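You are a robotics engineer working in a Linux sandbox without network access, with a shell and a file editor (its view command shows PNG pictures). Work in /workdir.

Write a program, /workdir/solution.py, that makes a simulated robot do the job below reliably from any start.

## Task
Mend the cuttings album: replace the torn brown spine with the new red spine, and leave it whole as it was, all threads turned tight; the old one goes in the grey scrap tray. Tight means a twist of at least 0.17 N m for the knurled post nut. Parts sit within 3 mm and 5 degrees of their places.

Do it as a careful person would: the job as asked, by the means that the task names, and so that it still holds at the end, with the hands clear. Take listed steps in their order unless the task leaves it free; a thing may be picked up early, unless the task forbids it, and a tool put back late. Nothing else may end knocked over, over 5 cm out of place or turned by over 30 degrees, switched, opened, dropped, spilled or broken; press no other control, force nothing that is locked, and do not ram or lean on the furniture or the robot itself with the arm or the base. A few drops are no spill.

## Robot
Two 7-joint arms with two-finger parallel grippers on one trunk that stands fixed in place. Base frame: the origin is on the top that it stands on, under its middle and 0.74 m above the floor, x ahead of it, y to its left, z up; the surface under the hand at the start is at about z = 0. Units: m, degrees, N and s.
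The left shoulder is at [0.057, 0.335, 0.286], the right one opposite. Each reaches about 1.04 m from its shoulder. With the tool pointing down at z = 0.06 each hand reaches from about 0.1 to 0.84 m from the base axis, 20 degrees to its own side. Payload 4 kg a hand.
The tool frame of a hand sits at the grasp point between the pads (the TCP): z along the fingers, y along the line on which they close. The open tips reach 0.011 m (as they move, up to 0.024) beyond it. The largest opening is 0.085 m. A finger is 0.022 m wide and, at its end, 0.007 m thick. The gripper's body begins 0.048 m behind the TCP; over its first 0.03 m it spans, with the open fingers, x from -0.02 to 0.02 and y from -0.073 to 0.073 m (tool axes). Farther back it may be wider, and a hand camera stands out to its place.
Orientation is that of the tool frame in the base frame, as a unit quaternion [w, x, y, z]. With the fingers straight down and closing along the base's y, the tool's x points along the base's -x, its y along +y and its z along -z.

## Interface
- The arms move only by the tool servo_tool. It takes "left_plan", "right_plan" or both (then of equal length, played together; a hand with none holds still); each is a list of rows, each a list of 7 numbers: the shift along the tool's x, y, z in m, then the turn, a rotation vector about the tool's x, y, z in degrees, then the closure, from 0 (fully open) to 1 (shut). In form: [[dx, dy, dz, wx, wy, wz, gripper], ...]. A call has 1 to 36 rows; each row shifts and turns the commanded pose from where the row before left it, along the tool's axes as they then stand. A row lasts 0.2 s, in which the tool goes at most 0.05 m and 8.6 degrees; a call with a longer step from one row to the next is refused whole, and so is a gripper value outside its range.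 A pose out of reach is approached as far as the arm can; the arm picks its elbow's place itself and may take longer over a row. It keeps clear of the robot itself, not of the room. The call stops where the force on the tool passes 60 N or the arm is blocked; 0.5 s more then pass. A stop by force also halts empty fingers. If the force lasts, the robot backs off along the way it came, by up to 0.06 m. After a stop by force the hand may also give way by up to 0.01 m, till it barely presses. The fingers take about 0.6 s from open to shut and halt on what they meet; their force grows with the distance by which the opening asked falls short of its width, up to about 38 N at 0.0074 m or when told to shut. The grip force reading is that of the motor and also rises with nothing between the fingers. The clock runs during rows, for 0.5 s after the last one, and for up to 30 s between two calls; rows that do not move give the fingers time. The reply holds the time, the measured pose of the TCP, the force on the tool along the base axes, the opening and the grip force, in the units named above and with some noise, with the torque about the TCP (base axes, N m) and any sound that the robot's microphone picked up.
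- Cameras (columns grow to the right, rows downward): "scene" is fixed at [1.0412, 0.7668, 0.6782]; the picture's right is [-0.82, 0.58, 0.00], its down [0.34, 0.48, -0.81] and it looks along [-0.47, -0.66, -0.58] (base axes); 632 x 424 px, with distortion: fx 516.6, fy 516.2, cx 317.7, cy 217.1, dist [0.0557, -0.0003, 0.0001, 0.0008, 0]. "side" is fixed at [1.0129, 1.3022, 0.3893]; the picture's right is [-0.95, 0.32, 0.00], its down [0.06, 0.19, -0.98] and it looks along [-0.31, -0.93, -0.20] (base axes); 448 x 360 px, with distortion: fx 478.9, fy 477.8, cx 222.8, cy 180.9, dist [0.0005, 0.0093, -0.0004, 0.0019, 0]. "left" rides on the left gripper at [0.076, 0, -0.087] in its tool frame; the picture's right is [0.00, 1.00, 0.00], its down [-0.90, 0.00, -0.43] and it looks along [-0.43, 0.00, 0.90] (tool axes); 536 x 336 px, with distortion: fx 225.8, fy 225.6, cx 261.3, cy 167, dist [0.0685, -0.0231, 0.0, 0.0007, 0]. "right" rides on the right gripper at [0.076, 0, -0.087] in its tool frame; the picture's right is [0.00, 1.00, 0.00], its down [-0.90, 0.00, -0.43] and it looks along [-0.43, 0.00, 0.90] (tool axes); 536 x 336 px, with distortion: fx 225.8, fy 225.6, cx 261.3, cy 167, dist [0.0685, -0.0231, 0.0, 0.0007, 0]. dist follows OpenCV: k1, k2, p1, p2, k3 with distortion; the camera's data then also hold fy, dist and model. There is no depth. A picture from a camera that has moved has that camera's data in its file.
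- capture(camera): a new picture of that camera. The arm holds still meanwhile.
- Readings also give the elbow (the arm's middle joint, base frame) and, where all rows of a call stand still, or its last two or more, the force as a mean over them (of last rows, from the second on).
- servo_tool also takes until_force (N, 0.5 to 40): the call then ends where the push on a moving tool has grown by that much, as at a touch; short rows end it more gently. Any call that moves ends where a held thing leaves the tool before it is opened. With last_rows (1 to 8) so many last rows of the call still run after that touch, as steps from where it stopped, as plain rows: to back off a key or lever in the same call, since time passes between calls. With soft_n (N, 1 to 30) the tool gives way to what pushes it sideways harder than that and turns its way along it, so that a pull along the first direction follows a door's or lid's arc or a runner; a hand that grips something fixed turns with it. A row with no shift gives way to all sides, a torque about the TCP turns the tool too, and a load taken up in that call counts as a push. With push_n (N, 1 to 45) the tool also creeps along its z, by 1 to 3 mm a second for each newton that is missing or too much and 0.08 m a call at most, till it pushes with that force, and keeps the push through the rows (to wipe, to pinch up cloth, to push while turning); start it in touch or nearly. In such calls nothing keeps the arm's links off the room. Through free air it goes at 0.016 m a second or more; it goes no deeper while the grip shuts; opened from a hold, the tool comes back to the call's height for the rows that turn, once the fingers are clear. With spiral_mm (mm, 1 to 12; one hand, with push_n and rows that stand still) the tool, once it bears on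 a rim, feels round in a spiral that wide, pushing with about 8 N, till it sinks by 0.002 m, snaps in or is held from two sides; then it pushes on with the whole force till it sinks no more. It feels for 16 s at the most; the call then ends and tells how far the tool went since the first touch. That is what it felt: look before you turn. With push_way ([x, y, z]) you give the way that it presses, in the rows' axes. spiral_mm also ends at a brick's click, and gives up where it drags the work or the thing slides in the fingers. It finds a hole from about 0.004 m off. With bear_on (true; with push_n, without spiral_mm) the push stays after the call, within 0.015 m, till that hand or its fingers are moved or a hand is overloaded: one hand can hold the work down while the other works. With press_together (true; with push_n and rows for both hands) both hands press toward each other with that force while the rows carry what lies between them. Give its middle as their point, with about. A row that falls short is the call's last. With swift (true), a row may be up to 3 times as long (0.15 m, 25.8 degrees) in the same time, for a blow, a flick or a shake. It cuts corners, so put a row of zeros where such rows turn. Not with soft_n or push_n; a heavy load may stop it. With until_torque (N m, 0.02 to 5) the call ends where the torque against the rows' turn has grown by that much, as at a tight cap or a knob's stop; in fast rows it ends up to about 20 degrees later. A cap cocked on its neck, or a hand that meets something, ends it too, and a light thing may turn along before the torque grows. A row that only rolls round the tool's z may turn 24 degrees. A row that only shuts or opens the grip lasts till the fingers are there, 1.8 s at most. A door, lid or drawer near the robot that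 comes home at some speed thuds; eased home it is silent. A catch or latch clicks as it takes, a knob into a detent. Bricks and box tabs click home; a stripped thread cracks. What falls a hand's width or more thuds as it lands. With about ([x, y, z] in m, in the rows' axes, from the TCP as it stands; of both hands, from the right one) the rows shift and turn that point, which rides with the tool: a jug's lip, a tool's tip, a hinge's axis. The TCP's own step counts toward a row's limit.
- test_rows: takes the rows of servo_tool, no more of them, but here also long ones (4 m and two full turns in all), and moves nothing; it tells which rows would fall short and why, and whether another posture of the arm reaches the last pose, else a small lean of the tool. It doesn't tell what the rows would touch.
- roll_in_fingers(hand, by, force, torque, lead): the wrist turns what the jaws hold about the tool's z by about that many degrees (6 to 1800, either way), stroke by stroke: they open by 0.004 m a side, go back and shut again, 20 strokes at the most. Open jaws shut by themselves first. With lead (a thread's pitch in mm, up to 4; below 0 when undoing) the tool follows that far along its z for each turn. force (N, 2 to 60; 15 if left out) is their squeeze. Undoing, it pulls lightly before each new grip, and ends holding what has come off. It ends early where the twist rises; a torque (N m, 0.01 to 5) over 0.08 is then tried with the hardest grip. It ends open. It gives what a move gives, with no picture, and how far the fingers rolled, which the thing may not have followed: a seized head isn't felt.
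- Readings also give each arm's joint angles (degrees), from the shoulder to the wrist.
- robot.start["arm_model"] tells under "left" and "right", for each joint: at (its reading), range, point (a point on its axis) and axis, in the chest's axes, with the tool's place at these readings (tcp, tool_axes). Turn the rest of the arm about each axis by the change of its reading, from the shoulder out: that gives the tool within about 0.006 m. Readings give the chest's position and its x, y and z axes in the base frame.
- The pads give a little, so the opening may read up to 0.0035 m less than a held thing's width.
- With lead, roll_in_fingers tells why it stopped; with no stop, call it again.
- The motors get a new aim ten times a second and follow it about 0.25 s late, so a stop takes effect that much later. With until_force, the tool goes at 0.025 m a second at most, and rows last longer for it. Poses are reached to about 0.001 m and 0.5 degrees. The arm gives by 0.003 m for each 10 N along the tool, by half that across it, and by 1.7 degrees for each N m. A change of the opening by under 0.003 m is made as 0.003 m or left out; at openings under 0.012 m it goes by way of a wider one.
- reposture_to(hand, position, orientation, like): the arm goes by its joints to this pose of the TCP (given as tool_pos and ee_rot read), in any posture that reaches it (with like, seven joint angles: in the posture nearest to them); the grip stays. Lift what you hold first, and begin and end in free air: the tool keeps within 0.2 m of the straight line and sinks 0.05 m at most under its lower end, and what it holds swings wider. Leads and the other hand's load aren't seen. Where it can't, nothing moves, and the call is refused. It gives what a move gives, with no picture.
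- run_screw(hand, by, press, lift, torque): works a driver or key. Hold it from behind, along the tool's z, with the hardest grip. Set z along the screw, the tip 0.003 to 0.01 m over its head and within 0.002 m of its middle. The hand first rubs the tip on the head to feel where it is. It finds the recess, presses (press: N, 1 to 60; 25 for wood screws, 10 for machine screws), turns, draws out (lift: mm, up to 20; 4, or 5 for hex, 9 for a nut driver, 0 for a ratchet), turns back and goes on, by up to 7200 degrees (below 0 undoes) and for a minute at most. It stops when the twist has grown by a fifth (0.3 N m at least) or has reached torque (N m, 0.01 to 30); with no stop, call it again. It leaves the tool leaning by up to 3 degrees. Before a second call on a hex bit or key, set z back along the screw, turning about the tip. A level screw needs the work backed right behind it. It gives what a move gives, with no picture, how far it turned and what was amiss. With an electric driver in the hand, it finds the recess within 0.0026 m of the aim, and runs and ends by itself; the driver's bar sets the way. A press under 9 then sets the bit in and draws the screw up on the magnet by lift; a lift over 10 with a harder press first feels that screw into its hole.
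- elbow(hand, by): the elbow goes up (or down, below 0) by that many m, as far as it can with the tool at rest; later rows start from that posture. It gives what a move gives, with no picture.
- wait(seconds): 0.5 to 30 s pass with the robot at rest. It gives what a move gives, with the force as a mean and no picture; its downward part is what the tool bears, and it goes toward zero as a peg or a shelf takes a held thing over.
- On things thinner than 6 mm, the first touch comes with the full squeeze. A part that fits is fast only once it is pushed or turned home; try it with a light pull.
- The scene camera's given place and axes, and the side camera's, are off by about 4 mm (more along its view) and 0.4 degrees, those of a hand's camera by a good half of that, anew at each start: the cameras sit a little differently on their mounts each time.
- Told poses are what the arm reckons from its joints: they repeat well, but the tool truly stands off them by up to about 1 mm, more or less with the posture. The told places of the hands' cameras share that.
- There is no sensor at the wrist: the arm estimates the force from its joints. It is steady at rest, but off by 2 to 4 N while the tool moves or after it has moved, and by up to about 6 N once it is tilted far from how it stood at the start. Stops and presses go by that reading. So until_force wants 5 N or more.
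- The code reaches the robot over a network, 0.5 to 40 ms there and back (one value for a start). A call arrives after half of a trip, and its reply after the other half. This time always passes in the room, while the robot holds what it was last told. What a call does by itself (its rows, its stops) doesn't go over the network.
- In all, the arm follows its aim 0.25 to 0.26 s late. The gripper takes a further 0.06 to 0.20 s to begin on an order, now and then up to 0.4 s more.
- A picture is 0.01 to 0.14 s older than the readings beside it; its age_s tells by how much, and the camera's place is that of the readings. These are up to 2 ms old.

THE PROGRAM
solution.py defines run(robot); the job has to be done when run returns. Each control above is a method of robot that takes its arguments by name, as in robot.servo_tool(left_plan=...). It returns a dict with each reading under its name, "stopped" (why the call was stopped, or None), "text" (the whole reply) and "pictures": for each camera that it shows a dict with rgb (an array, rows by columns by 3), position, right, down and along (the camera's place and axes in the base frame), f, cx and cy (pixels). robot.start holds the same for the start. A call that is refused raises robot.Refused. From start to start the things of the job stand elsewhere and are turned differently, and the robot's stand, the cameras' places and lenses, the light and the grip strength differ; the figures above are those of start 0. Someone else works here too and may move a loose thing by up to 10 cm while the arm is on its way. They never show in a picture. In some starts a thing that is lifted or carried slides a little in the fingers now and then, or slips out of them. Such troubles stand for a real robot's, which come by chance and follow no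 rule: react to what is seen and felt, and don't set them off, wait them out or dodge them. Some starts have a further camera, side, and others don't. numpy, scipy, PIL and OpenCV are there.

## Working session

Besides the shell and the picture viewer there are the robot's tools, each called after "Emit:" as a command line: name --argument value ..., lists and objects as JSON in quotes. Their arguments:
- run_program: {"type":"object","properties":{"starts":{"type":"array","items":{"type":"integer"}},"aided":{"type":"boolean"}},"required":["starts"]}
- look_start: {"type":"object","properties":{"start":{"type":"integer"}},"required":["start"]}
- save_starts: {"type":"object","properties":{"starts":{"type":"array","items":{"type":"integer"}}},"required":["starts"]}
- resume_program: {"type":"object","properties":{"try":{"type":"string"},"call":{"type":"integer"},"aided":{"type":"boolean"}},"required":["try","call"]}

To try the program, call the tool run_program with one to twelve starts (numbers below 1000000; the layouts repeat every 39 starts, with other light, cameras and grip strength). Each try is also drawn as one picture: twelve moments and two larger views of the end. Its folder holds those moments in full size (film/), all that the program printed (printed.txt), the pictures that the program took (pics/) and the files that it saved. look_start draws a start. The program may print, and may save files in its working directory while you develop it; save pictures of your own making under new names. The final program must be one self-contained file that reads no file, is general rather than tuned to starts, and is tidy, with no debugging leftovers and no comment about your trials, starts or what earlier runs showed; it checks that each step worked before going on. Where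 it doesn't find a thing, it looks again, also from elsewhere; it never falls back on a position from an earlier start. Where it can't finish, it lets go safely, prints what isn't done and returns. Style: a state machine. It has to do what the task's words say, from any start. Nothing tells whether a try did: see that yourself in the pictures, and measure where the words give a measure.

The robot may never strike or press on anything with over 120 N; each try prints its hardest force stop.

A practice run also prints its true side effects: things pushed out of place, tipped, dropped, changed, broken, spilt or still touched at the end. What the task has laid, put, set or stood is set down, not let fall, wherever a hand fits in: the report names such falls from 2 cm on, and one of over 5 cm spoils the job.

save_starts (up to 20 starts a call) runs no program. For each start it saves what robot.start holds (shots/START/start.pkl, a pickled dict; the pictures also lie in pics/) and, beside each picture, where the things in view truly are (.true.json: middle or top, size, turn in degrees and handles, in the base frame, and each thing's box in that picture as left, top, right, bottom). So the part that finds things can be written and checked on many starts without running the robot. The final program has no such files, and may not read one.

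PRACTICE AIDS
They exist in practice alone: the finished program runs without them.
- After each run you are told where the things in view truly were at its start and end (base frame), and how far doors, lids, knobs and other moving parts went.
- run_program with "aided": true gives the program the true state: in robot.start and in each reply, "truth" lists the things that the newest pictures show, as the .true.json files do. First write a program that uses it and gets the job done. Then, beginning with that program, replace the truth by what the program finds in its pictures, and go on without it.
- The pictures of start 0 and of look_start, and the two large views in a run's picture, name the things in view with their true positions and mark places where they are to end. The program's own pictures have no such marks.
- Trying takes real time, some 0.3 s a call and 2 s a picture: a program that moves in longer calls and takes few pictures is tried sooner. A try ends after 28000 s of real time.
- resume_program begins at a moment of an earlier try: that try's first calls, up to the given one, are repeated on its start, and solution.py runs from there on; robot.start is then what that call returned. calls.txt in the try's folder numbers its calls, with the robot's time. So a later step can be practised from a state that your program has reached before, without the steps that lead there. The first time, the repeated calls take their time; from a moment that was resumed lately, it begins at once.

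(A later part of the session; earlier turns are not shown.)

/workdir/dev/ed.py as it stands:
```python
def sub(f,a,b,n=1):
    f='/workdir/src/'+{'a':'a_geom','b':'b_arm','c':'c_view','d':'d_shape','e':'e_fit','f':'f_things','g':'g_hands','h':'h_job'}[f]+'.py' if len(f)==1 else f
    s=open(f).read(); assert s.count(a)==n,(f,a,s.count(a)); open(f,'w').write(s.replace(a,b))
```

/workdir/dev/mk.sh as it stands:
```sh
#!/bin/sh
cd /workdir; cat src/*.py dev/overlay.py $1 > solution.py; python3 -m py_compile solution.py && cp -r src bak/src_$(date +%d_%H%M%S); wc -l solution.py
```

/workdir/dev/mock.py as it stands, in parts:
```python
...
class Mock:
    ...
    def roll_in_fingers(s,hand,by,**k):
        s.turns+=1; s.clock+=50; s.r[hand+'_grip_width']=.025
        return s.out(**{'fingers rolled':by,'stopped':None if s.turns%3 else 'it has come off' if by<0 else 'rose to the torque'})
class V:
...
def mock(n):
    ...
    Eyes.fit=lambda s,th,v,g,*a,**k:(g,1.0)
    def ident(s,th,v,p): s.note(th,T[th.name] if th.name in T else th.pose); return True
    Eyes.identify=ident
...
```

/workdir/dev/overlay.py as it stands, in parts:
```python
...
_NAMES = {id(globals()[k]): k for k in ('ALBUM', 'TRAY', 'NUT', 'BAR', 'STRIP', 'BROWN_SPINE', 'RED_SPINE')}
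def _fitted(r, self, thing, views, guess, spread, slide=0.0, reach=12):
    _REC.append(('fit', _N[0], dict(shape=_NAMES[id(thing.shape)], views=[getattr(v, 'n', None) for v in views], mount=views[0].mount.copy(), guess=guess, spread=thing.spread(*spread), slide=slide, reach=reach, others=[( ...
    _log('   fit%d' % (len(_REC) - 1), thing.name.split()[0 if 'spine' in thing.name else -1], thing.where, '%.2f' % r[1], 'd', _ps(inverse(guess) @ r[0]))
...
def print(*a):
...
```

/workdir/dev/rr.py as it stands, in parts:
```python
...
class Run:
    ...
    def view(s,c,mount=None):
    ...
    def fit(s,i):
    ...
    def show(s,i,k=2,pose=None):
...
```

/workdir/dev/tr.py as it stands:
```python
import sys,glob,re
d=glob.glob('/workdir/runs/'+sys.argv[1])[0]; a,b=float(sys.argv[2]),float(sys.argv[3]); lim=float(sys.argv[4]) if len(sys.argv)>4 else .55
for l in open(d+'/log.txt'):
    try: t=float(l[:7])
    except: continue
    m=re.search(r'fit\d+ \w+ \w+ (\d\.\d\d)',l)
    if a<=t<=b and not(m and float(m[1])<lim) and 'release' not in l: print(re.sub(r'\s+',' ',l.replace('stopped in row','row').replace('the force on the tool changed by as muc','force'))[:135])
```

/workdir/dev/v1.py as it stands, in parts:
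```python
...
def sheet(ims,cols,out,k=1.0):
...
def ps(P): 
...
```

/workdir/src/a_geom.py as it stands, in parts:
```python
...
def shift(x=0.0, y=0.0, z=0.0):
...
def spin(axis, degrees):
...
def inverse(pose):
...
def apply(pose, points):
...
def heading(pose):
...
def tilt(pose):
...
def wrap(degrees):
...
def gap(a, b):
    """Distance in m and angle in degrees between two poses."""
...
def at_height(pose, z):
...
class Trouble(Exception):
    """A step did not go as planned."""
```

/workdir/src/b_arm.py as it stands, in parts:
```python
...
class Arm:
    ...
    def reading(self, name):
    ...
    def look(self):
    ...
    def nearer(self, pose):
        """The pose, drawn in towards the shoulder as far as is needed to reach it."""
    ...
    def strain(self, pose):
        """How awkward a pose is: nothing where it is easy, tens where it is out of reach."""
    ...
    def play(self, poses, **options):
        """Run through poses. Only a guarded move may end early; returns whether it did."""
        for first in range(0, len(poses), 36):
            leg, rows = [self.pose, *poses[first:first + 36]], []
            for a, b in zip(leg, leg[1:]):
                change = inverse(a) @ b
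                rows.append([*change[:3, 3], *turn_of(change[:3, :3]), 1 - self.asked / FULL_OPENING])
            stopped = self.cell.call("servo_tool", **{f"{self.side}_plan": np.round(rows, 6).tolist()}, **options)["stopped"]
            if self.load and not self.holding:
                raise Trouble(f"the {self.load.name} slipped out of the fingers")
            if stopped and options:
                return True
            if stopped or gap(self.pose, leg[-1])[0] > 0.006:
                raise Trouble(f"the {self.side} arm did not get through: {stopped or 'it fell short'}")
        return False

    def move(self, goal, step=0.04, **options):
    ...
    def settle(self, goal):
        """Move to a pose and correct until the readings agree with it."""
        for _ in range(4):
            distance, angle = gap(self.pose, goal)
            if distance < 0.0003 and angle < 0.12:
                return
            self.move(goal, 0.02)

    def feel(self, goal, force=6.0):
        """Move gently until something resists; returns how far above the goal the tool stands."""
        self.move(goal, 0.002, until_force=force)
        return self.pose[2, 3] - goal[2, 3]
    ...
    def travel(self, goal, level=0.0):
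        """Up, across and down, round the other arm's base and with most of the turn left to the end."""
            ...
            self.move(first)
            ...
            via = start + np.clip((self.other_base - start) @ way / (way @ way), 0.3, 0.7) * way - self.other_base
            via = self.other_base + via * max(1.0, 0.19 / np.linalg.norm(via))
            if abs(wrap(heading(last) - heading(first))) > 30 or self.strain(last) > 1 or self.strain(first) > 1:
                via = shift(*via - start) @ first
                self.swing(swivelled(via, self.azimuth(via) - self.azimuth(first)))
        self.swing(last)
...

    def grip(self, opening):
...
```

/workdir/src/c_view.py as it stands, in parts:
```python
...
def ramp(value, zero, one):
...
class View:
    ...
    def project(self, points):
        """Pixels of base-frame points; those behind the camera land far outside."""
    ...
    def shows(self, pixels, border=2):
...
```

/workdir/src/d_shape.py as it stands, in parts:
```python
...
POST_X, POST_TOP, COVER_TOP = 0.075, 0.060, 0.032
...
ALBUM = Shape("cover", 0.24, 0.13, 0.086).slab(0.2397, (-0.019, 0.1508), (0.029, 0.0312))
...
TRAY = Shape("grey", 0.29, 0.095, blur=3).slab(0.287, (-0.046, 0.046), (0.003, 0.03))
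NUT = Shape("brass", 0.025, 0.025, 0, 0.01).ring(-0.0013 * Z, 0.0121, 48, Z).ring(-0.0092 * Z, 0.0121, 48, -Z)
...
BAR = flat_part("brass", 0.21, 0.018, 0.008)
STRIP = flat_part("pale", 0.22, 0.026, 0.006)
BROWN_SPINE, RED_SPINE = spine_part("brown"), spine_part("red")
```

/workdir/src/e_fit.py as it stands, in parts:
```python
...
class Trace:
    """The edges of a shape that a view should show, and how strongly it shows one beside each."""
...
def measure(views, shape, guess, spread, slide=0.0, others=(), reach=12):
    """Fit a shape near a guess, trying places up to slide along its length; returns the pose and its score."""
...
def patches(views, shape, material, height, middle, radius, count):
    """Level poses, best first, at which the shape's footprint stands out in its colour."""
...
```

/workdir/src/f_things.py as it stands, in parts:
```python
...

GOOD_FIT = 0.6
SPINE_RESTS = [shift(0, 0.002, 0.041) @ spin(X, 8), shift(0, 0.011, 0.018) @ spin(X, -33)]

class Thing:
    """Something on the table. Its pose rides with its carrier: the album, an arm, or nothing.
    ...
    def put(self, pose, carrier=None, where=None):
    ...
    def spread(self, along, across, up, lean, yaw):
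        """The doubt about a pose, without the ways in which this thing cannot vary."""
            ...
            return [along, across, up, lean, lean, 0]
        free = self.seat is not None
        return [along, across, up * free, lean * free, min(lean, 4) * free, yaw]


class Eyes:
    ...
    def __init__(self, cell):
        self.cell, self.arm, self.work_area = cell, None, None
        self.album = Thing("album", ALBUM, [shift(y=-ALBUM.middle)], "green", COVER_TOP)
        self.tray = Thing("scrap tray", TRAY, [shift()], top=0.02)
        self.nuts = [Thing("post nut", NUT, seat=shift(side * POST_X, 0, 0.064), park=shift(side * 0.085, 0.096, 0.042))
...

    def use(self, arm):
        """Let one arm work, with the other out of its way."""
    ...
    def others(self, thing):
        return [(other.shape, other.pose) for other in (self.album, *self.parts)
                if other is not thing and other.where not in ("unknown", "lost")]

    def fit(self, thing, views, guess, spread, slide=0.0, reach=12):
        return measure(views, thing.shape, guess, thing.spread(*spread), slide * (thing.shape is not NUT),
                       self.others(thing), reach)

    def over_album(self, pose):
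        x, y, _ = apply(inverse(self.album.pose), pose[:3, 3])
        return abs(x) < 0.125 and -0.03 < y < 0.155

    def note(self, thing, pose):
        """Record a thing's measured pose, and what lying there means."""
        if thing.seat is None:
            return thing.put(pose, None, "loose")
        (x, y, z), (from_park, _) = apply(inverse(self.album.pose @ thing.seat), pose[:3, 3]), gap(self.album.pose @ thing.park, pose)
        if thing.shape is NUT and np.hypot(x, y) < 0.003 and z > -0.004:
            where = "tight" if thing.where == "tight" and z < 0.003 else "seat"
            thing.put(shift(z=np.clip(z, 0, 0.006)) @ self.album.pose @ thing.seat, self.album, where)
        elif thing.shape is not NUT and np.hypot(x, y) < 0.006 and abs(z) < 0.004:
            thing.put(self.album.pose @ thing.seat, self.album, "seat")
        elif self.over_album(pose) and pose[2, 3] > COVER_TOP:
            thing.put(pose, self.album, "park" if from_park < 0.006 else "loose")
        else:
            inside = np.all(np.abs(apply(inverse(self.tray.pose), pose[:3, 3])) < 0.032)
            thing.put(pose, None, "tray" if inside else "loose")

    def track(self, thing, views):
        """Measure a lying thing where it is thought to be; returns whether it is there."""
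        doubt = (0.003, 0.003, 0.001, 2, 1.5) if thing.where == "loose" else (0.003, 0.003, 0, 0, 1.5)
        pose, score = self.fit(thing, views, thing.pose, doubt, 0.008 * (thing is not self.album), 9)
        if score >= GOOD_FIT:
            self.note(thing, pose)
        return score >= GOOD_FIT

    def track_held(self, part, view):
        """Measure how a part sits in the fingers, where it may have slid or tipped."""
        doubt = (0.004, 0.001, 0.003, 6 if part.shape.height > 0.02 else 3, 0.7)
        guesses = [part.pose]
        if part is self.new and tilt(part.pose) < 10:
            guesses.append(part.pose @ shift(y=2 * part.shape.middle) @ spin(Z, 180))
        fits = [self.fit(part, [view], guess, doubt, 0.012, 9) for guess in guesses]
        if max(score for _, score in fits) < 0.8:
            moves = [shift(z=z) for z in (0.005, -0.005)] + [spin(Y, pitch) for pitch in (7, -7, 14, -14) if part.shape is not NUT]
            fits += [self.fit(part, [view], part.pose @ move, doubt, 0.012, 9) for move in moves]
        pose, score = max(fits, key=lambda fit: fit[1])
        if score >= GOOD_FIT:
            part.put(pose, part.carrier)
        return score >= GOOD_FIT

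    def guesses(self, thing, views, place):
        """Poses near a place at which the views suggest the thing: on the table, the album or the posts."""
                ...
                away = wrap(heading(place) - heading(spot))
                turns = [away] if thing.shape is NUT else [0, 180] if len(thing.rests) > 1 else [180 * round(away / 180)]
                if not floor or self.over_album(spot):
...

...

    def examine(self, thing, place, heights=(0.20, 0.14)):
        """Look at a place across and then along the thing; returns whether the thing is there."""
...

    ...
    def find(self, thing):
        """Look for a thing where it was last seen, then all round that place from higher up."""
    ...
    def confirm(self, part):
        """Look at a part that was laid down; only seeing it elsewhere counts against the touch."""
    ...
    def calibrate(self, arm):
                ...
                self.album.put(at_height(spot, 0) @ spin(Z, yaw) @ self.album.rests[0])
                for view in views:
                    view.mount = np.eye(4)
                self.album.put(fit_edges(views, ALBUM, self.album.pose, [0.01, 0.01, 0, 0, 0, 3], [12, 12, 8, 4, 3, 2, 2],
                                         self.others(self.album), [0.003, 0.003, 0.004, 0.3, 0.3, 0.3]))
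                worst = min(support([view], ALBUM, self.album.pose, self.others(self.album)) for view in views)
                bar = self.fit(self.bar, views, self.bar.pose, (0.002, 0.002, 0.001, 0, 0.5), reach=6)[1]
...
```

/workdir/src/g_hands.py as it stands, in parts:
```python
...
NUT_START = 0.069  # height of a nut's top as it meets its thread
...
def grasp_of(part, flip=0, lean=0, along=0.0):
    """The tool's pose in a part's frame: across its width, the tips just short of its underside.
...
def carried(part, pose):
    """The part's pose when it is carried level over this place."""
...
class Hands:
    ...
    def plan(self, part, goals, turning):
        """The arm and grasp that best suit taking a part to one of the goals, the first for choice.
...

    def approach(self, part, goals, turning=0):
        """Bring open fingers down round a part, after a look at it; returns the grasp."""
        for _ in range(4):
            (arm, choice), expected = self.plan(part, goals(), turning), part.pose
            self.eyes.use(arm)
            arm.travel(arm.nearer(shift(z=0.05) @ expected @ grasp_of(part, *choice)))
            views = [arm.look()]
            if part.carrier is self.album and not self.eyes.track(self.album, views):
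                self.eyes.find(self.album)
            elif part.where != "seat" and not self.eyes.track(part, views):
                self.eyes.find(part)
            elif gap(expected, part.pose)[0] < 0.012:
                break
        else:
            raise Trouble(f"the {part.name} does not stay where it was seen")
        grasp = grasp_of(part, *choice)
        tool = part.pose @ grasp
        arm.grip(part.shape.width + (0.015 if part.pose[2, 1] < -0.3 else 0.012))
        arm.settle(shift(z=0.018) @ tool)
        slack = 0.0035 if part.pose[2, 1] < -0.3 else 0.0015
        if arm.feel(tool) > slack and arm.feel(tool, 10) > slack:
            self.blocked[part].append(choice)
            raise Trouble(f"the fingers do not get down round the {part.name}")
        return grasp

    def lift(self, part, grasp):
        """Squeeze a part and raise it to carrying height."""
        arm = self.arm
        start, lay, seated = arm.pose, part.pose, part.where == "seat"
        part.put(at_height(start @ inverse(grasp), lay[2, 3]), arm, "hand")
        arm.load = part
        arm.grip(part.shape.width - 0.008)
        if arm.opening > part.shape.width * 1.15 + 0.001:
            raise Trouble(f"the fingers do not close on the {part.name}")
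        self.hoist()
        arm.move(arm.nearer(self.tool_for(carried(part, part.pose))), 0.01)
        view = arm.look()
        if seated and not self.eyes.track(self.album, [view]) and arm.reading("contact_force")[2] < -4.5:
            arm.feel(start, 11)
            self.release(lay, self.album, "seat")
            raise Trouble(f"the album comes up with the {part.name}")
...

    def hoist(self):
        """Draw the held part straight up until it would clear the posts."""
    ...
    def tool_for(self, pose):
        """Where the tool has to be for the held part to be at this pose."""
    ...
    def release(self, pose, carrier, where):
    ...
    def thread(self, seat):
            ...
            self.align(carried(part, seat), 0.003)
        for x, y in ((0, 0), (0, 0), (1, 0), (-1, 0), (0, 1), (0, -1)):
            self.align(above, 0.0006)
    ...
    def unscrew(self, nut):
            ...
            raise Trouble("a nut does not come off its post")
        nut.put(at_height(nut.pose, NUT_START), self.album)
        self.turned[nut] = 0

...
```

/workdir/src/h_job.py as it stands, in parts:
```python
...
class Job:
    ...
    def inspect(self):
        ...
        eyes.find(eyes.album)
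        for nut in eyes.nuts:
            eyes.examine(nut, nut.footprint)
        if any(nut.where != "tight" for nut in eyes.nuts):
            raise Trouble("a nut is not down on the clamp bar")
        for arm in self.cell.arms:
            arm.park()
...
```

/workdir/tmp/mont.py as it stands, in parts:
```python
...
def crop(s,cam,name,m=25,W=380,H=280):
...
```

View /workdir/tmp/a.png

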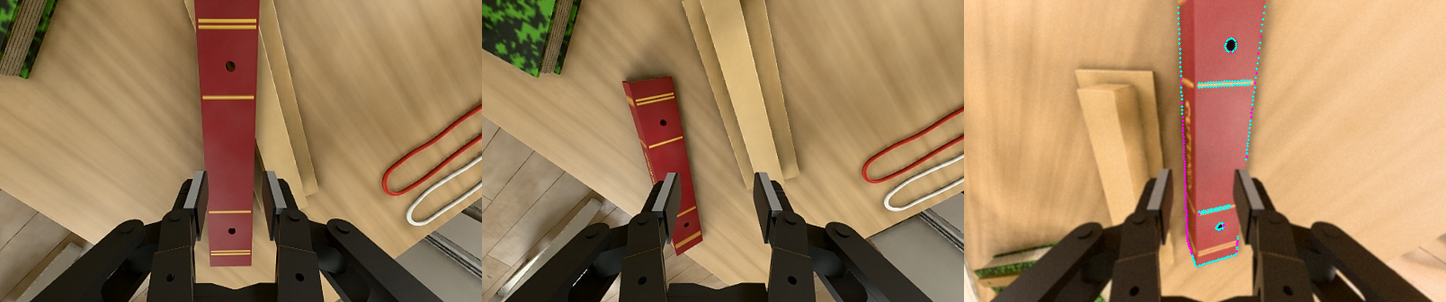

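```bash
cd /workdir; nproc; cat > dev/ev.py <<'E'
"""group scores and true errors of all recorded fits of a batch -> tmp/ev.pkl"""
exec(open('/workdir/dev/rr.py').read())
import multiprocessing as mp,functools
cv2.setNumThreads(1)
KEY=dict(ALBUM='album block',TRAY='scrap tray',NUT='post nut',BAR='clamp bar',STRIP='packing strip',BROWN_SPINE='brown spine',RED_SPINE='red spine')
def error(name,pose,tr):
    sh=globals()[name]; c=[t for t in tr if KEY[name] in t['name'] and 'centre' in t]
    if not c: return None
    mid=apply(pose,[0,.066,.03] if name=='ALBUM' else [0,0,.015] if name=='TRAY' else [0,sh.middle,-sh.height/2])
    t=min(c,key=lambda t:np.linalg.norm(mid[:2]-t['centre'][:2]))
    if 'SPINE' in name and t['centre'][2]<.015 and t['tilt']>25: mid=apply(pose,[0,sh.middle,-sh.height/2])
    d=apply(spin(Z,-heading(pose)),mid-t['centre']); yaw=0 if name=='NUT' else wrap(heading(pose)-t['yaw'])
    if name in('TRAY','BAR','STRIP'): yaw=wrap(2*yaw)/2
    return [*(d*1e3),yaw]
def groups(views,shape,pose,others):
    tr=[Trace(v,shape,pose,shape.blur,others) for v in views]
    fo=np.concatenate([ramp(t.strength[:,1:-1].max(1),.1,.4) for t in tr]); k=np.concatenate([t.kinds for t in tr])
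    return {str(g):(int((k==g).sum()),float(fo[k==g].mean()) if (k==g).any() else 0) for g in set(shape.kinds)}
def one(name):
    R=Run(name); R.view=functools.lru_cache(40)(lambda c,m,v=R.view:v(c,np.array(m).reshape(4,4))); out=[]; T={c:d for k,c,d in R.rec if k=='truth'}
    for i,(k,c,d) in enumerate(R.rec):
        if k!='fit' or None in d['views'] or (d['score']<.3 and not REDO): continue
        V=[R.view(n,tuple(d['mount'].ravel())) for n in d['views']]; sh=globals()[d['shape']]; oth=[(globals()[n],p) for n,p in d['others']]
        pose,score=measure(V,sh,d['guess'],d['spread'],d['slide']*(sh is not NUT),oth,d['reach']) if REDO else (d['pose'],d['score'])
        out.append(dict(run=name,i=i,call=c,shape=d['shape'],n=len(V),reach=d['reach'],held=pose[2,3]>.0715 or (sh is NUT and pose[2,3]>.0705),score=score,old=d['score'],g=groups(V,sh,pose,oth),e=error(d['shape'],pose,T.get(d['views'][-1],[]))))
    return out
REDO=len(sys.argv)>2
if __name__=='__main__':
    names=[os.path.basename(d) for d in sorted(glob.glob('/workdir/runs/'+sys.argv[1]))]
    with mp.Pool(os.cpu_count()) as p: D=sum(p.map(one,names,1),[])
    pickle.dump(D,open('/workdir/tmp/ev.pkl','wb')); print(len(D))
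E
time OMP_NUM_THREADS=1 python3 dev/ev.py '015*'
cat > dev/ev2.py <<'E'
import pickle,numpy as np,collections
D=[d for d in pickle.load(open('/workdir/tmp/ev.pkl','rb')) if d['e']]
def ok(d): e=d['e']; return np.hypot(*e[:2])<(5 if d['shape']=='TRAY' or 'SPINE' in d['shape'] else 3.5) and abs(e[3])<2.5
def bad(d): e=d['e']; return np.hypot(*e[:2])>(9 if d['shape']=='TRAY' or 'SPINE' in d['shape'] else 5) or abs(e[3])>5
def rule(d,p):
    w=np.array([min(1,n/15) for n,_ in d['g'].values()]); m=np.array([max(s,.02) for _,s in d['g'].values()])
    return ((w*m**p).sum()/max(w.sum(),1e-9))**(1/p)*min(1,w.sum()/1.5) if w.sum() else 0
if __name__=='__main__':
  for sh in sorted({d['shape'] for d in D}):
    G=[d for d in D if d['shape']==sh and ok(d)]; B=[d for d in D if d['shape']==sh and bad(d)]
    for p in(1,.01,-1):
        g=np.array([rule(d,p) for d in G]); b=np.sort([rule(d,p) for d in B] or [0])
        print(sh[:5],p,len(G),len(B),'good %',np.percentile(g,[0,1,3,10,50]).round(2),'bad top',b[::-1][[0,min(2,len(b)-1),len(b)//10]].round(2))
E
python3 dev/ev2.py
```

```text
2
1887
ALBUM 1 508 50 good % [0.38 0.41 0.45 0.84 0.99] bad top [0.82 0.75 0.74]
ALBUM 0.01 508 50 good % [0.34 0.38 0.43 0.83 0.99] bad top [0.81 0.75 0.73]
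ALBUM -1 508 50 good % [0.3  0.36 0.41 0.82 0.99] bad top [0.8  0.74 0.73]
BAR 1 141 7 good % [0.38 0.47 0.59 0.77 0.99] bad top [0.53 0.5  0.53]
BAR 0.01 141 7 good % [0.37 0.38 0.54 0.72 0.99] bad top [0.43 0.37 0.43]
BAR -1 141 7 good % [0.08 0.2  0.53 0.66 0.99] bad top [0.4  0.28 0.4 ]
BROWN 1 40 11 good % [0.32 0.35 0.42 0.72 0.85] bad top [0.77 0.75 0.75]
BROWN 0.01 40 11 good % [0.19 0.21 0.28 0.7  0.84] bad top [0.73 0.7  0.73]
BROWN -1 40 11 good % [0.06 0.1  0.21 0.68 0.84] bad top [0.71 0.64 0.69]
NUT 1 290 59 good % [0.5  0.57 0.74 0.81 0.92] bad top [0.73 0.66 0.64]
NUT 0.01 290 59 good % [0.4  0.56 0.7  0.79 0.92] bad top [0.73 0.66 0.5 ]
NUT -1 290 59 good % [0.31 0.55 0.65 0.77 0.91] bad top [0.72 0.66 0.49]
RED_S 1 266 316 good % [0.32 0.35 0.36 0.43 0.85] bad top [0.8  0.77 0.74]
RED_S 0.01 266 316 good % [0.18 0.2  0.2  0.23 0.84] bad top [0.77 0.73 0.67]
RED_S -1 266 316 good % [0.06 0.06 0.06 0.09 0.83] bad top [0.73 0.71 0.59]
STRIP 1 145 5 good % [0.35 0.4  0.46 0.66 0.92] bad top [0.76 0.65 0.76]
STRIP 0.01 145 5 good % [0.21 0.24 0.29 0.31 0.91] bad top [0.74 0.36 0.74]
STRIP -1 145 5 good % [0.06 0.06 0.06 0.07 0.91] bad top [0.71 0.14 0.71]
TRAY 1 23 5 good % [0.81 0.84 0.9  0.97 0.99] bad top [0.51 0.41 0.51]
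TRAY 0.01 23 5 good % [0.79 0.82 0.89 0.97 0.99] bad top [0.39 0.35 0.39]
TRAY -1 23 5 good % [0.77 0.81 0.88 0.97 0.99] bad top [0.38 0.25 0.38]
real	0m10.006s
user	0m15.609s
sys	0m2.654s
```

```bash
cd /workdir; python3 - <<'E'
exec(open('/workdir/dev/ev2.py').read().split("if __name__")[0])
def sh(d): print(d['run'][-2:],d['i'],d['shape'][:5],'n%d r%d h%d %.2f'%(d['n'],d['reach'],d['held'],d['score']),{k[0]:(n,round(s,2)) for k,(n,s) in d['g'].items()},np.round(d['e']).astype(int))
for S,n in(('ALBUM',7),('NUT',3),('STRIP',1)):
    for d in sorted([d for d in D if d['shape']==S and bad(d)],key=lambda d:-d['score'])[:n]: sh(d)
print('low good tracks')
for S in('ALBUM','NUT','BAR','STRIP','BROWN_SPINE'):
    L=sorted([d for d in D if d['shape']==S and ok(d) and d['reach']==9 and d['run'][-2:]!='69'],key=lambda d:d['score'])
    for d in L[:4]: sh(d)
E
```

```text
65 81 ALBUM n1 r9 h0 0.82 {'a': (102, 0.68), 's': (69, 0.97)} [-7  0  0 -1]
65 77 ALBUM n1 r9 h0 0.81 {'a': (101, 0.67), 's': (72, 0.94)} [-7  0  0  0]
69 446 ALBUM n2 r12 h0 0.75 {'a': (373, 0.79), 's': (238, 0.7)} [  0 -27   0   0]
65 84 ALBUM n1 r9 h0 0.74 {'a': (171, 0.53), 's': (85, 0.95)} [-7  0  0  0]
69 576 ALBUM n2 r12 h0 0.74 {'a': (373, 0.79), 's': (238, 0.68)} [  0 -27   0   0]
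69 710 ALBUM n2 r12 h0 0.74 {'a': (374, 0.78), 's': (238, 0.69)} [  0 -27   0   0]
69 840 ALBUM n2 r12 h0 0.73 {'a': (374, 0.8), 's': (238, 0.67)} [  0 -27   0   0]
41 276 NUT n2 r12 h1 0.73 {'h': (40, 0.66), 's': (42, 0.79)} [-9 -2  7  0]
48 624 NUT n2 r12 h0 0.72 {'h': (40, 0.66), 's': (45, 0.78)} [-7 -1  5  0]
41 261 NUT n2 r12 h0 0.66 {'h': (40, 0.61), 's': (17, 0.71)} [  6   0 -10   0]
44 222 STRIP n1 r9 h1 0.76 {'h': (40, 0.51), 'a': (13, 0.92), 's': (116, 0.87)} [ 7  0 -2  0]
low good tracks
64 145 ALBUM n1 r9 h0 0.38 {'a': (34, 0.25), 's': (119, 0.52)} [ 1 -1  0  1]
64 155 ALBUM n1 r9 h0 0.40 {'a': (34, 0.25), 's': (120, 0.54)} [1 0 0 1]
64 65 ALBUM n1 r9 h0 0.41 {'a': (35, 0.27), 's': (119, 0.55)} [1 0 0 1]
64 85 ALBUM n1 r9 h0 0.41 {'a': (36, 0.26), 's': (119, 0.56)} [1 0 0 1]
71 284 NUT n1 r9 h0 0.57 {'h': (20, 0.47), 's': (24, 0.67)} [ 0 -1  6  0]
65 241 NUT n1 r9 h0 0.72 {'h': (20, 1.0), 's': (24, 0.44)} [-1 -1  0  0]
57 262 NUT n1 r9 h0 0.73 {'h': (20, 1.0), 's': (24, 0.46)} [0 0 0 0]
65 256 NUT n1 r9 h0 0.74 {'h': (20, 1.0), 's': (24, 0.47)} [-1  0  0  0]
48 67 BAR n1 r9 h1 0.38 {'h': (40, 0.36), 'a': (0, 0), 's': (84, 0.41)} [-2  0  1  1]
48 66 BAR n1 r9 h1 0.41 {'h': (40, 0.19), 'a': (9, 0.53), 's': (94, 0.55)} [-3  0  3  0]
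48 533 BAR n1 r9 h0 0.55 {'h': (40, 0.44), 'a': (9, 0.52), 's': (93, 0.69)} [-2 -1 -5  0]
48 534 BAR n1 r9 h1 0.57 {'h': (40, 0.45), 'a': (0, 0), 's': (85, 0.68)} [-1  0  3  0]
44 90 STRIP n1 r9 h1 0.35 {'h': (40, 0.3), 'a': (13, 0.16), 's': (107, 0.57)} [-1  0 -3 -1]
39 90 STRIP n1 r9 h1 0.39 {'h': (40, 0.34), 'a': (13, 0.31), 's': (107, 0.49)} [-3  1 -4  0]
39 81 STRIP n1 r9 h1 0.41 {'h': (40, 0.5), 'a': (13, 0.0), 's': (110, 0.67)} [ 0  1 -5  0]
44 241 STRIP n1 r9 h0 0.43 {'h': (40, 0.5), 'a': (13, 0.0), 's': (111, 0.74)} [ 0  0 -3  0]
50 105 BROWN n1 r9 h1 0.32 {'h': (40, 0.56), 'a': (22, 0.07), 's': (113, 0.34)} [-4  3 -2  1]
50 106 BROWN n1 r9 h1 0.39 {'h': (40, 0.56), 'a': (22, 0.0), 's': (116, 0.62)} [1 0 2 0]
50 103 BROWN n1 r9 h1 0.68 {'h': (40, 0.54), 'a': (22, 0.86), 's': (119, 0.65)} [-1  1 -7  1]
61 104 BROWN n1 r9 h0 0.73 {'h': (40, 0.72), 'a': (39, 0.94), 's': (142, 0.51)} [-3  0  3  0]
```

```bash
cd /workdir; python3 - <<'E'
exec(open('/workdir/dev/rr.py').read())
ims=[]
for n,i in(('65',81),('69',446),('64',145),('44',222),('48',67),('44',90)):
    R=Run('015_start'+n); ims.append(R.show(i,2)[0])
sheet(ims,3,'/workdir/tmp/a.png',0.6)
E
python3 dev/tr.py 015_start65 547 575 .5 | grep album | head -5
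```

```text
 555.0 #166 fit77 album loose 0.81 d -4.5 0.6 0.0 y0.0 p0.0 r0.0 
 558.9 #172 fit81 album loose 0.82 d -0.6 -0.2 0.0 y-0.0 p0.0 r0.0 
 564.6 #178 fit84 album loose 0.74 d 0.2 0.1 0.0 y0.0 p0.0 r0.0 
 567.5 #182 fit88 album loose 1.00 d 7.1 -0.3 0.0 y0.1 p0.0 r0.0 
```

View /workdir/tmp/a.png

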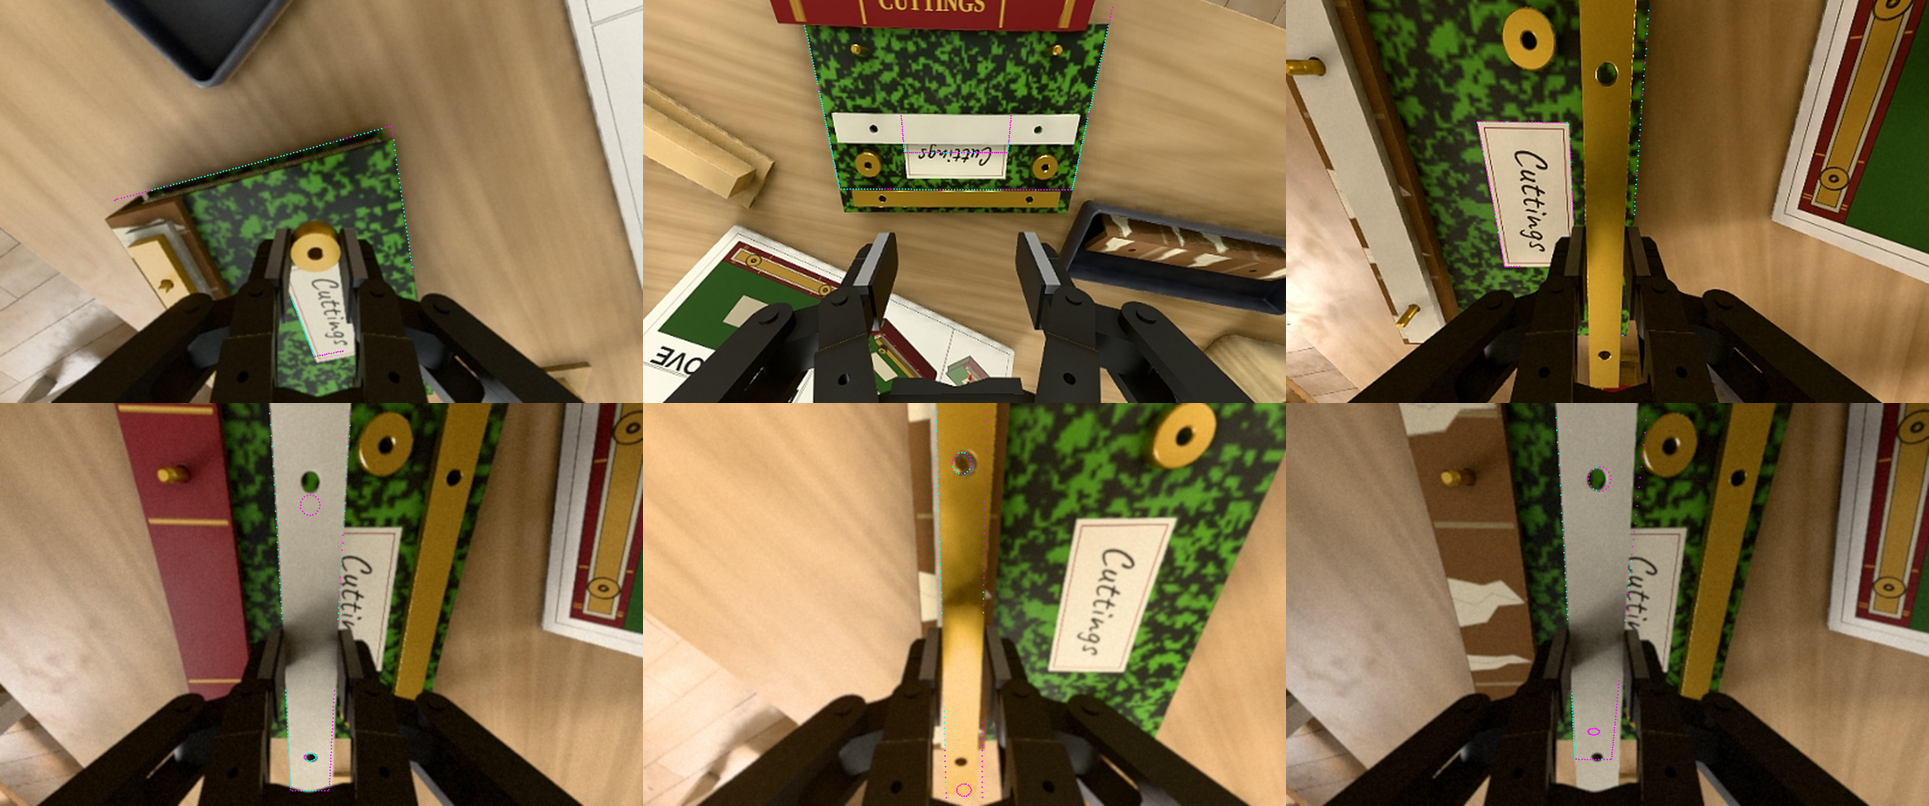

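```bash
cd /workdir; for s in 61 64; do n=$(grep -m1 "fell short" runs/015_start$s/log.txt | sed 's/.*#\([0-9]*\) .*/\1/'); awk -v n=$n '$1>=n-2 && $1<=n' runs/015_start$s/moves.txt | sed 's/"left joints allow[^"]*",*//; s/"right joints allow[^"]*",*//' | cut -c1-330; done; python3 dev/tr.py 015_start71 1205 1368 .62 | grep -v album | head -24
```

```text
277 672.6 servo r n4 | -65.7 225.7 122.4 y7.7 p-6.0 r0.1 | e -1.1 0.5 -0.2 y0.0 p0.0 r-0.1 | J [ 99  46 -14  74  18  63  71] el [ 0.02 -0.03  0.58] F [0.3, -1.8, -4.0] w43.7 []
279 674.1 servo r n10 | 44.9 212.7 123.1 y9.6 p-6.0 r-0.3 | e 218.7 82.2 -21.9 y4.5 p-0.4 r-0.9 | J [ 86  43 -16  81  19  59  82] el [ 0.08 -0.05  0.6 ] F [-0.8, -2.1, -2.9] w43.7 ['right hand out of reach, approached as far as the arm can: row 4 (row 4: the arm would meet the other arm; short by 0.026 m and 0.0 degrees)', ]
445 818.7 servo r n4 | 334.2 204.0 71.5 y164.6 p-1.8 r0.6 | e -0.5 -0.1 -5.5 y0.1 p0.3 r0.1 | J [ 71  53  18  68 -18  62 -66] el [ 0.18 -0.01  0.54] F [0.1, -3.6, 8.6] w18.0 []
446 820.0 servo r n1 | 334.1 204.0 71.7 y164.7 p-1.8 r0.6 | e -0.1 0.0 -0.2 y-0.1 p0.0 r-0.0 | J [ 71  53  18  68 -18  62 -66] el [ 0.18 -0.01  0.54] F [1.6, -0.7, 1.2] w30.4 []
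447 821.5 servo r n4 | 335.1 204.0 115.5 y164.7 p-2.1 r0.2 | e 1.2 -0.3 6.2 y-0.0 p-0.3 r0.4 | J [ 70  50  18  66 -17  67 -66] el [ 0.17 -0.03  0.55] F [0.9, -0.2, 1.1] w30.4 []
1218.9 #506 roll_ r 810.0 the twist at the wrist rose to the torque asked for z79.8 w36.4 F [-0.4, -1.1, -0.1] J3,7 -8 29 
1221.2 #509 fit240 nut tight 0.84 d 0.6 0.0 0.0 y0.0 p0.0 r0.0 
1221.2 #509 INSPECT 
1249.5 #531 fit254 nut tight 0.89 d 4.8 -0.3 -2.8 y0.0 p0.4 r2.0 
1249.5 #531 fit255 nut tight 0.86 d -5.0 0.0 -5.7 y0.1 p2.5 r3.6 
1249.5 #531 fit256 nut tight 0.86 d 0.6 0.2 -0.9 y-0.1 p-2.6 r0.2 
1249.5 #531 fit257 nut tight 0.87 d 0.4 0.0 -6.2 y0.0 p0.8 r2.8 
1249.5 #531 identify post nut True tight 679.7 116.1 64.0 y91.0 p0.0 r0.0 
1260.5 #542 fit268 nut tight 0.95 d 2.3 -1.2 -0.9 y-0.1 p-3.5 r4.6 
1260.5 #542 fit270 nut tight 0.74 d -1.8 -0.7 4.4 y-0.3 p-3.1 r6.0 
1260.5 #542 fit271 nut tight 0.77 d 0.7 -0.1 -0.4 y0.3 p5.1 r5.1 
1260.5 #542 identify post nut True seat 682.4 -33.9 69.6 y91.0 p0.0 r0.0 
1260.5 #542 RECOVER 
1273.2 #554 DO_UP_NUTS 
1273.2 #554 plan post nut right (150, 0, 0) 
1293.8 #567 around post nut -0.4 0.0 -0.8 y0.2 p-0.1 r-0.2 
1305.2 #568 roll_ r 1.0 the twist at the wrist rose to the torque asked for z84.5 w36.4 F [0.5, -1.5, 1.9] J3,7 -8 30 
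1316.6 #580 fit294 nut tight 0.91 d -3.8 1.0 -3.6 y-0.0 p0.5 r0.0 
1316.6 #580 fit296 nut tight 0.87 d -0.1 -0.1 -1.1 y0.3 p5.0 r5.5 
1316.6 #580 fit297 nut tight 0.87 d -0.1 -0.1 -7.1 y0.2 p4.9 r5.4 
1316.6 #580 identify post nut True tight 682.0 -33.8 64.0 y91.1 p0.0 r0.0 
1316.6 #580 INSPECT 
1348.0 #603 fit313 nut tight 0.89 d 4.9 0.8 -1.6 y0.0 p0.9 r1.5 
1348.0 #603 fit314 nut tight 0.88 d -5.1 1.1 -4.4 y0.0 p0.2 r6.7 
```

```bash
cd /workdir; python3 - <<'E'
exec(open('/workdir/dev/rr.py').read())
R=Run('015_start71'); ims=[]
for i in(268,271):
    f=R.fit(i); print(ps(f['pose']))
    for v,im in zip(f['views'],R.show(i,6)):
        u=v.project(f['pose'][:3,3])*6; ims.append(im.crop((int(u[0]-150),int(u[1]-150),int(u[0]+150),int(u[1]+150))))
sheet(ims,4,'/workdir/tmp/a.png')
E
```

```text
 680.03  111.28  69.06  yaw   90.97 pitch -3.47 roll   4.59
 682.52  -33.24  69.63  yaw   91.32 pitch  5.14 roll   5.08
```

View /workdir/tmp/a.png

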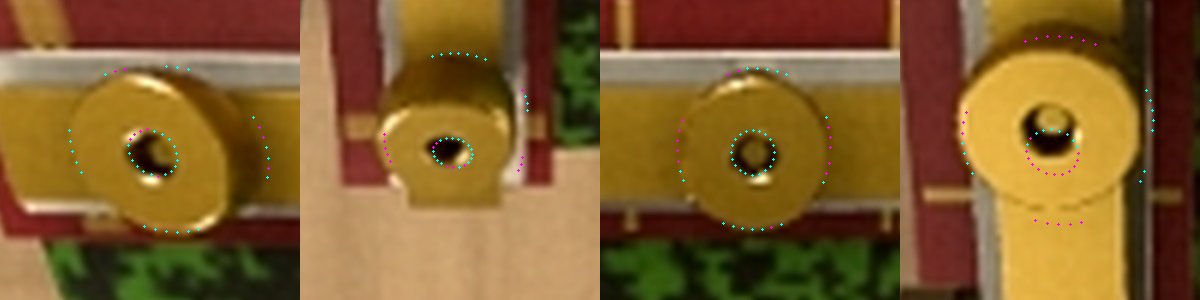

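```bash
cd /workdir; grep -h "held .* False" runs/015*/log.txt | wc -l; grep -h "held .* True" runs/015*/log.txt | wc -l; python3 - <<'E'
exec(open('/workdir/dev/ed.py').read())
sub('f','''GOOD_FIT = 0.6
''','''GOOD_FIT, SURE_FIT = 0.6, 0.9
''')
sub('f','''        free = self.seat is not None
        return [along, across, up * free, lean * free, min(lean, 4) * free, yaw]
''','''        if self.seat is None:
            return [along, across, 0.0005, 0, 0, yaw]
        return [along, across, up, lean, min(lean, 4), yaw]
''')
sub('f','''    def fit(self, thing, views, guess, spread, slide=0.0, reach=12):
        return measure(views, thing.shape, guess, thing.spread(*spread), slide * (thing.shape is not NUT),
                       self.others(thing), reach)
''','''    def fit(self, thing, views, guess, spread, slide=0.0, reach=12):
        others = [(other.shape, guess @ other.local if other.carrier is thing else other.pose) for other in self.others(thing)]
        return measure(views, thing.shape, guess, thing.spread(*spread), slide * (thing.shape is not NUT), others, reach)

    def best_fit(self, thing, views, guesses, *doubt):
        """Fit from one guess after another until one leaves no doubt; returns the best pose, or None."""
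        twins = [other.pose for other in self.others(thing) if other.shape is thing.shape]
        best, best_score = None, GOOD_FIT
        for guess in guesses:
            pose, score = self.fit(thing, views, guess, *doubt)
            if score > best_score and all(gap(pose, twin)[0] > 0.015 for twin in twins):
                best, best_score = pose, score
            if best_score > SURE_FIT:
                break
        return best
''')
sub('f','''        return [(other.shape, other.pose) for other in (self.album, *self.parts)
                if other is not thing and other.where not in ("unknown", "lost")]
''','''        return [other for other in (self.album, *self.parts) if other is not thing and other.where not in ("unknown", "lost")]
''')
s=open('/workdir/src/f_things.py').read()
a=s.index('    def note(self'); b=s.index('    def examine(self')
s=s[:a]+'''    def note(self, thing, pose):
        """Record a thing's measured pose, if there is one, and what lying there means."""
        if pose is None:
            return False
        if thing.seat is None:
            thing.put(at_height(pose, 0), None, "loose")
            return True
        seat, is_nut = self.album.pose @ thing.seat, thing.shape is NUT
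        x, y, z = apply(inverse(seat), pose[:3, 3])
        if np.hypot(x, y) < (0.004 if is_nut else 0.006) and -0.005 < z < (0.01 if is_nut else 0.004):
            thing.put(seat, self.album, "tight" if thing.where == "tight" else "seat")
        elif self.over_album(pose) and pose[2, 3] > COVER_TOP:
            thing.put(pose, self.album, "park" if gap(self.album.pose @ thing.park, pose)[0] < 0.006 else "loose")
        else:
            inside = np.all(np.abs(apply(inverse(self.tray.pose), pose[:3, 3])) < 0.032)
            thing.put(pose, None, "tray" if inside else "loose")
        return True

    def track(self, thing, views):
        """Measure a lying thing where it is thought to be; returns whether it is there."""
        doubt = (0.003, 0.003, 0.001, 2, 1.5) if thing.where in ("loose", "tray") else (0.003, 0.003, 0.0005, 0, 1.5)
        guesses = [thing.pose @ shift(0.005 * x, 0.005 * y) for x, y in CROSS]
        return self.note(thing, self.best_fit(thing, views, guesses, doubt, 0.008 * (thing is not self.album), 9))

    def track_held(self, part, view):
        """Measure how a part sits in the fingers, where it may have slid or tipped; returns whether it shows."""
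        moves = [shift(), shift(z=-0.005), shift(z=0.005)]
        if part.shape is not NUT:
            moves += [spin(Y, pitch) for pitch in (3, -3, 7, -7, 14, -14)]
        if part is self.new and tilt(part.pose) < 10:
            moves.insert(1, shift(y=2 * part.shape.middle) @ spin(Z, 180))
        doubt = (0.004, 0.001, 0.003, 6 if part.shape.height > 0.02 else 3, 0.7)
        pose = self.best_fit(part, [view], [part.pose @ move for move in moves], doubt, 0.012, 9)
        if pose is not None:
            part.put(pose, part.carrier)
        return pose is not None

    def guesses(self, thing, views, place):
        """Poses near a place at which to try the thing: on the table, the album or the posts."""
        near = thing.seat is not None and gap(place, self.album.footprint)[0] < 0.25
        if thing is self.album:
            yield thing.pose
        elif near and thing.where != "unknown":
            seat = self.album.pose @ thing.seat
            yield from (seat, at_height(seat, POST_TOP + thing.shape.thickness), self.album.pose @ thing.park)
        for floor in (0.0, COVER_TOP, 0.046, POST_TOP) if near else (0.0,):
            for spot in patches(views, thing.shape, thing.colour, floor + thing.top, place[:2, 3], 0.16, 2):
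                away = wrap(heading(place) - heading(spot))
                turns = [away] if thing.shape is NUT else [0, 180] if len(thing.rests) > 1 else [180 * round(away / 180)]
                if not floor or self.over_album(spot):
                    yield from (at_height(spot, floor) @ spin(Z, yaw) @ rest for yaw in turns for rest in thing.rests)

    def identify(self, thing, views, place):
        """Find a thing in close views of a place, however it lies; returns whether it is there."""
        pose = self.best_fit(thing, views, self.guesses(thing, views, place), (0.01, 0.008, 0.008, 12, 4), 0.024)
        return self.note(thing, pose)

'''+s[b:]
s=s.replace('''        self.album = Thing("album", ALBUM, [shift(y=-ALBUM.middle)], "green", COVER_TOP)
''','''        # Parts that lie on the cover shift the middle of what shows of it.
        rests = [shift(y=y - ALBUM.middle) for y in (0, 0.014, -0.014, 0.028, -0.028, 0.042)]
        self.album = Thing("album", ALBUM, rests, "green", COVER_TOP)
''').replace("[0, 180] if len(thing.rests) > 1 else","[0, 180] if thing.rests is SPINE_RESTS else")
s=s.replace('''SPINE_RESTS = [''','''CROSS = ((0, 0), (1, 0), (-1, 0), (0, 1), (0, -1))
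SPINE_RESTS = [''')
s=s.replace('''                for view in views:
                    view.mount = np.eye(4)
''','''                others = [(other.shape, other.pose) for other in self.others(self.album)]
                for view in views:
                    view.mount = np.eye(4)
''').replace("self.others(self.album), [0.003,","others, [0.003,").replace("self.album.pose, self.others(self.album)) for","self.album.pose, others) for")
open('/workdir/src/f_things.py','w').write(s)

sub('g','for x, y in ((0, 0), (0, 0), (1, 0), (-1, 0), (0, 1), (0, -1)):','for x, y in ((0, 0), *CROSS):')
s=open('/workdir/src/g_hands.py').read()
a=s.index('    def approach(self'); b=s.index('    def hoist(self')
s=s[:a]+'''    def approach(self, part, goals, turning=0):
        """Bring open fingers down round a part, after a look at it; returns the grasp."""
        eyes = self.eyes
        for _ in range(5):
            (arm, choice), expected = self.plan(part, goals(), turning), part.pose
            eyes.use(arm)
            hover = arm.nearer(shift(z=0.05) @ expected @ grasp_of(part, *choice))
            arm.travel(hover)
            views = [arm.look()]
            if part.carrier is self.album and not eyes.track(self.album, views):
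                eyes.find(self.album)
            elif part.where != "seat" and not eyes.track(part, views):
                eyes.find(part)
            elif gap(expected, part.pose)[0] < 0.012:
                grasp, expected, steep = grasp_of(part, *choice), part.pose, part.pose[2, 1] < -0.3
                tool, slack = expected @ grasp, 0.0035 if steep else 0.0015
                arm.grip(part.shape.width + (0.015 if steep else 0.012))
                arm.settle(shift(z=0.018) @ tool)
                down = arm.feel(tool) < slack or arm.feel(tool, 10) < slack
                stayed = part.where != "seat" or eyes.track(self.album, [arm.look()]) and gap(expected, part.pose)[0] < 0.003
                if down and stayed:
                    return grasp
                self.blocked[part].append(choice)
                arm.move(hover, 0.01)
        raise Trouble(f"the fingers do not get down round the {part.name}")

    def lift(self, part, grasp):
        """Squeeze a part, raise it to carrying height and see how it sits in the fingers."""
        arm = self.arm
        start, lay, where = arm.pose, part.pose, part.where
        part.put(at_height(start @ inverse(grasp), lay[2, 3]), arm, "hand")
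        arm.load = part
        arm.grip(part.shape.width - 0.008)
        if arm.opening > part.shape.width * 1.15 + 0.001:
            self.release(lay, None, "lost")
            raise Trouble(f"the fingers do not close on the {part.name}")
        self.hoist()
        arm.move(arm.nearer(self.tool_for(carried(part, part.pose))), 0.01)
        view = arm.look()
        caught = where == "seat" and not self.eyes.track(self.album, [view]) and arm.reading("contact_force")[2] < -4.5
        if caught or not (self.eyes.track_held(part, view) or where == "seat"):
            arm.move(shift(z=0.01) @ start, 0.01, until_force=10)
            arm.feel(start, 10)
            self.release(lay, None, "lost")
            raise Trouble(f"the {part.name} does not come up as it should")

'''+s[b:]
open('/workdir/src/g_hands.py','w').write(s)
sub('g','''        nut.put(at_height(nut.pose, NUT_START), self.album)
''','''        nut.put(at_height(nut.pose, NUT_START), self.album)
''')
sub('b','''            if stopped or gap(self.pose, leg[-1])[0] > 0.006:''','''            if stopped or gap(self.pose, leg[-1])[0] > 0.02:''')
sub('b','''            self.move(goal, 0.02)

''','''            self.move(goal, 0.02)
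        if gap(self.pose, goal)[0] > 0.003:
            raise Trouble(f"the {self.side} arm does not reach")

''')
sub('b','''            via = self.other_base + via * max(1.0, 0.19 / np.linalg.norm(via))
            if abs(wrap(heading(last) - heading(first))) > 30 or self.strain(last) > 1 or self.strain(first) > 1:
                via = shift(*via - start) @ first
''','''            detour = max(1.0, 0.19 / np.linalg.norm(via))
            if detour > 1 or abs(wrap(heading(last) - heading(first))) > 30 or self.strain(last) > 1 or self.strain(first) > 1:
                via = shift(*self.other_base + via * detour - start) @ first
''')
sub('h','''        for nut in eyes.nuts:
            eyes.examine(nut, nut.footprint)
        if any(nut.where != "tight" for nut in eyes.nuts):
            raise Trouble("a nut is not down on the clamp bar")
''','''        for nut in eyes.nuts:
            eyes.confirm(nut)
''')
sub('dev/overlay.py',"others=[(_NAMES[id(s)], p) for s, p in self.others(thing)]","others=[(_NAMES[id(o.shape)], guess @ o.local if o.carrier is thing else o.pose) for o in self.others(thing)]")
sub('dev/mock.py',"def ident(s,th,v,p): s.note(th,T[th.name] if th.name in T else th.pose); return True","def ident(s,th,v,p): return s.note(th,T[th.name] if th.name in T else th.pose)")
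sub('dev/mock.py',"s.r[hand+'_grip_width']=.025","s.r[hand+'_grip_width']=.025; s.r[hand+'_contact_force']=[0,0,0]")
E
timeout 570 python3 dev/mock.py 4 22 25 2>&1 | cut -c1-220
```

```text
0
365
4 t906 long 0.724 short 0.427 tw 115 base 0.30 leaf 0.05 ham 0.03 wall 0.17 nut:l nut:l bar:l str:l bro:r red:ld18 red:l str:l bar:l nut:l nut:l 
22 t885 long 0.724 short 0.313 tw 128 base 0.07 leaf 0.04 ham 0.30 wall 0.30 nut:r nut:r bar:r str:r bro:l-6 red:r+6@2 str:r bar:r nut:r nut:r 
25 t880 long 0.724 short 0.313 tw 125 base 0.09 leaf 0.04 ham 0.30 wall 0.30 nut:r nut:r bar:r str:r bro:l red:r str:r bar:r nut:r nut:r 
```

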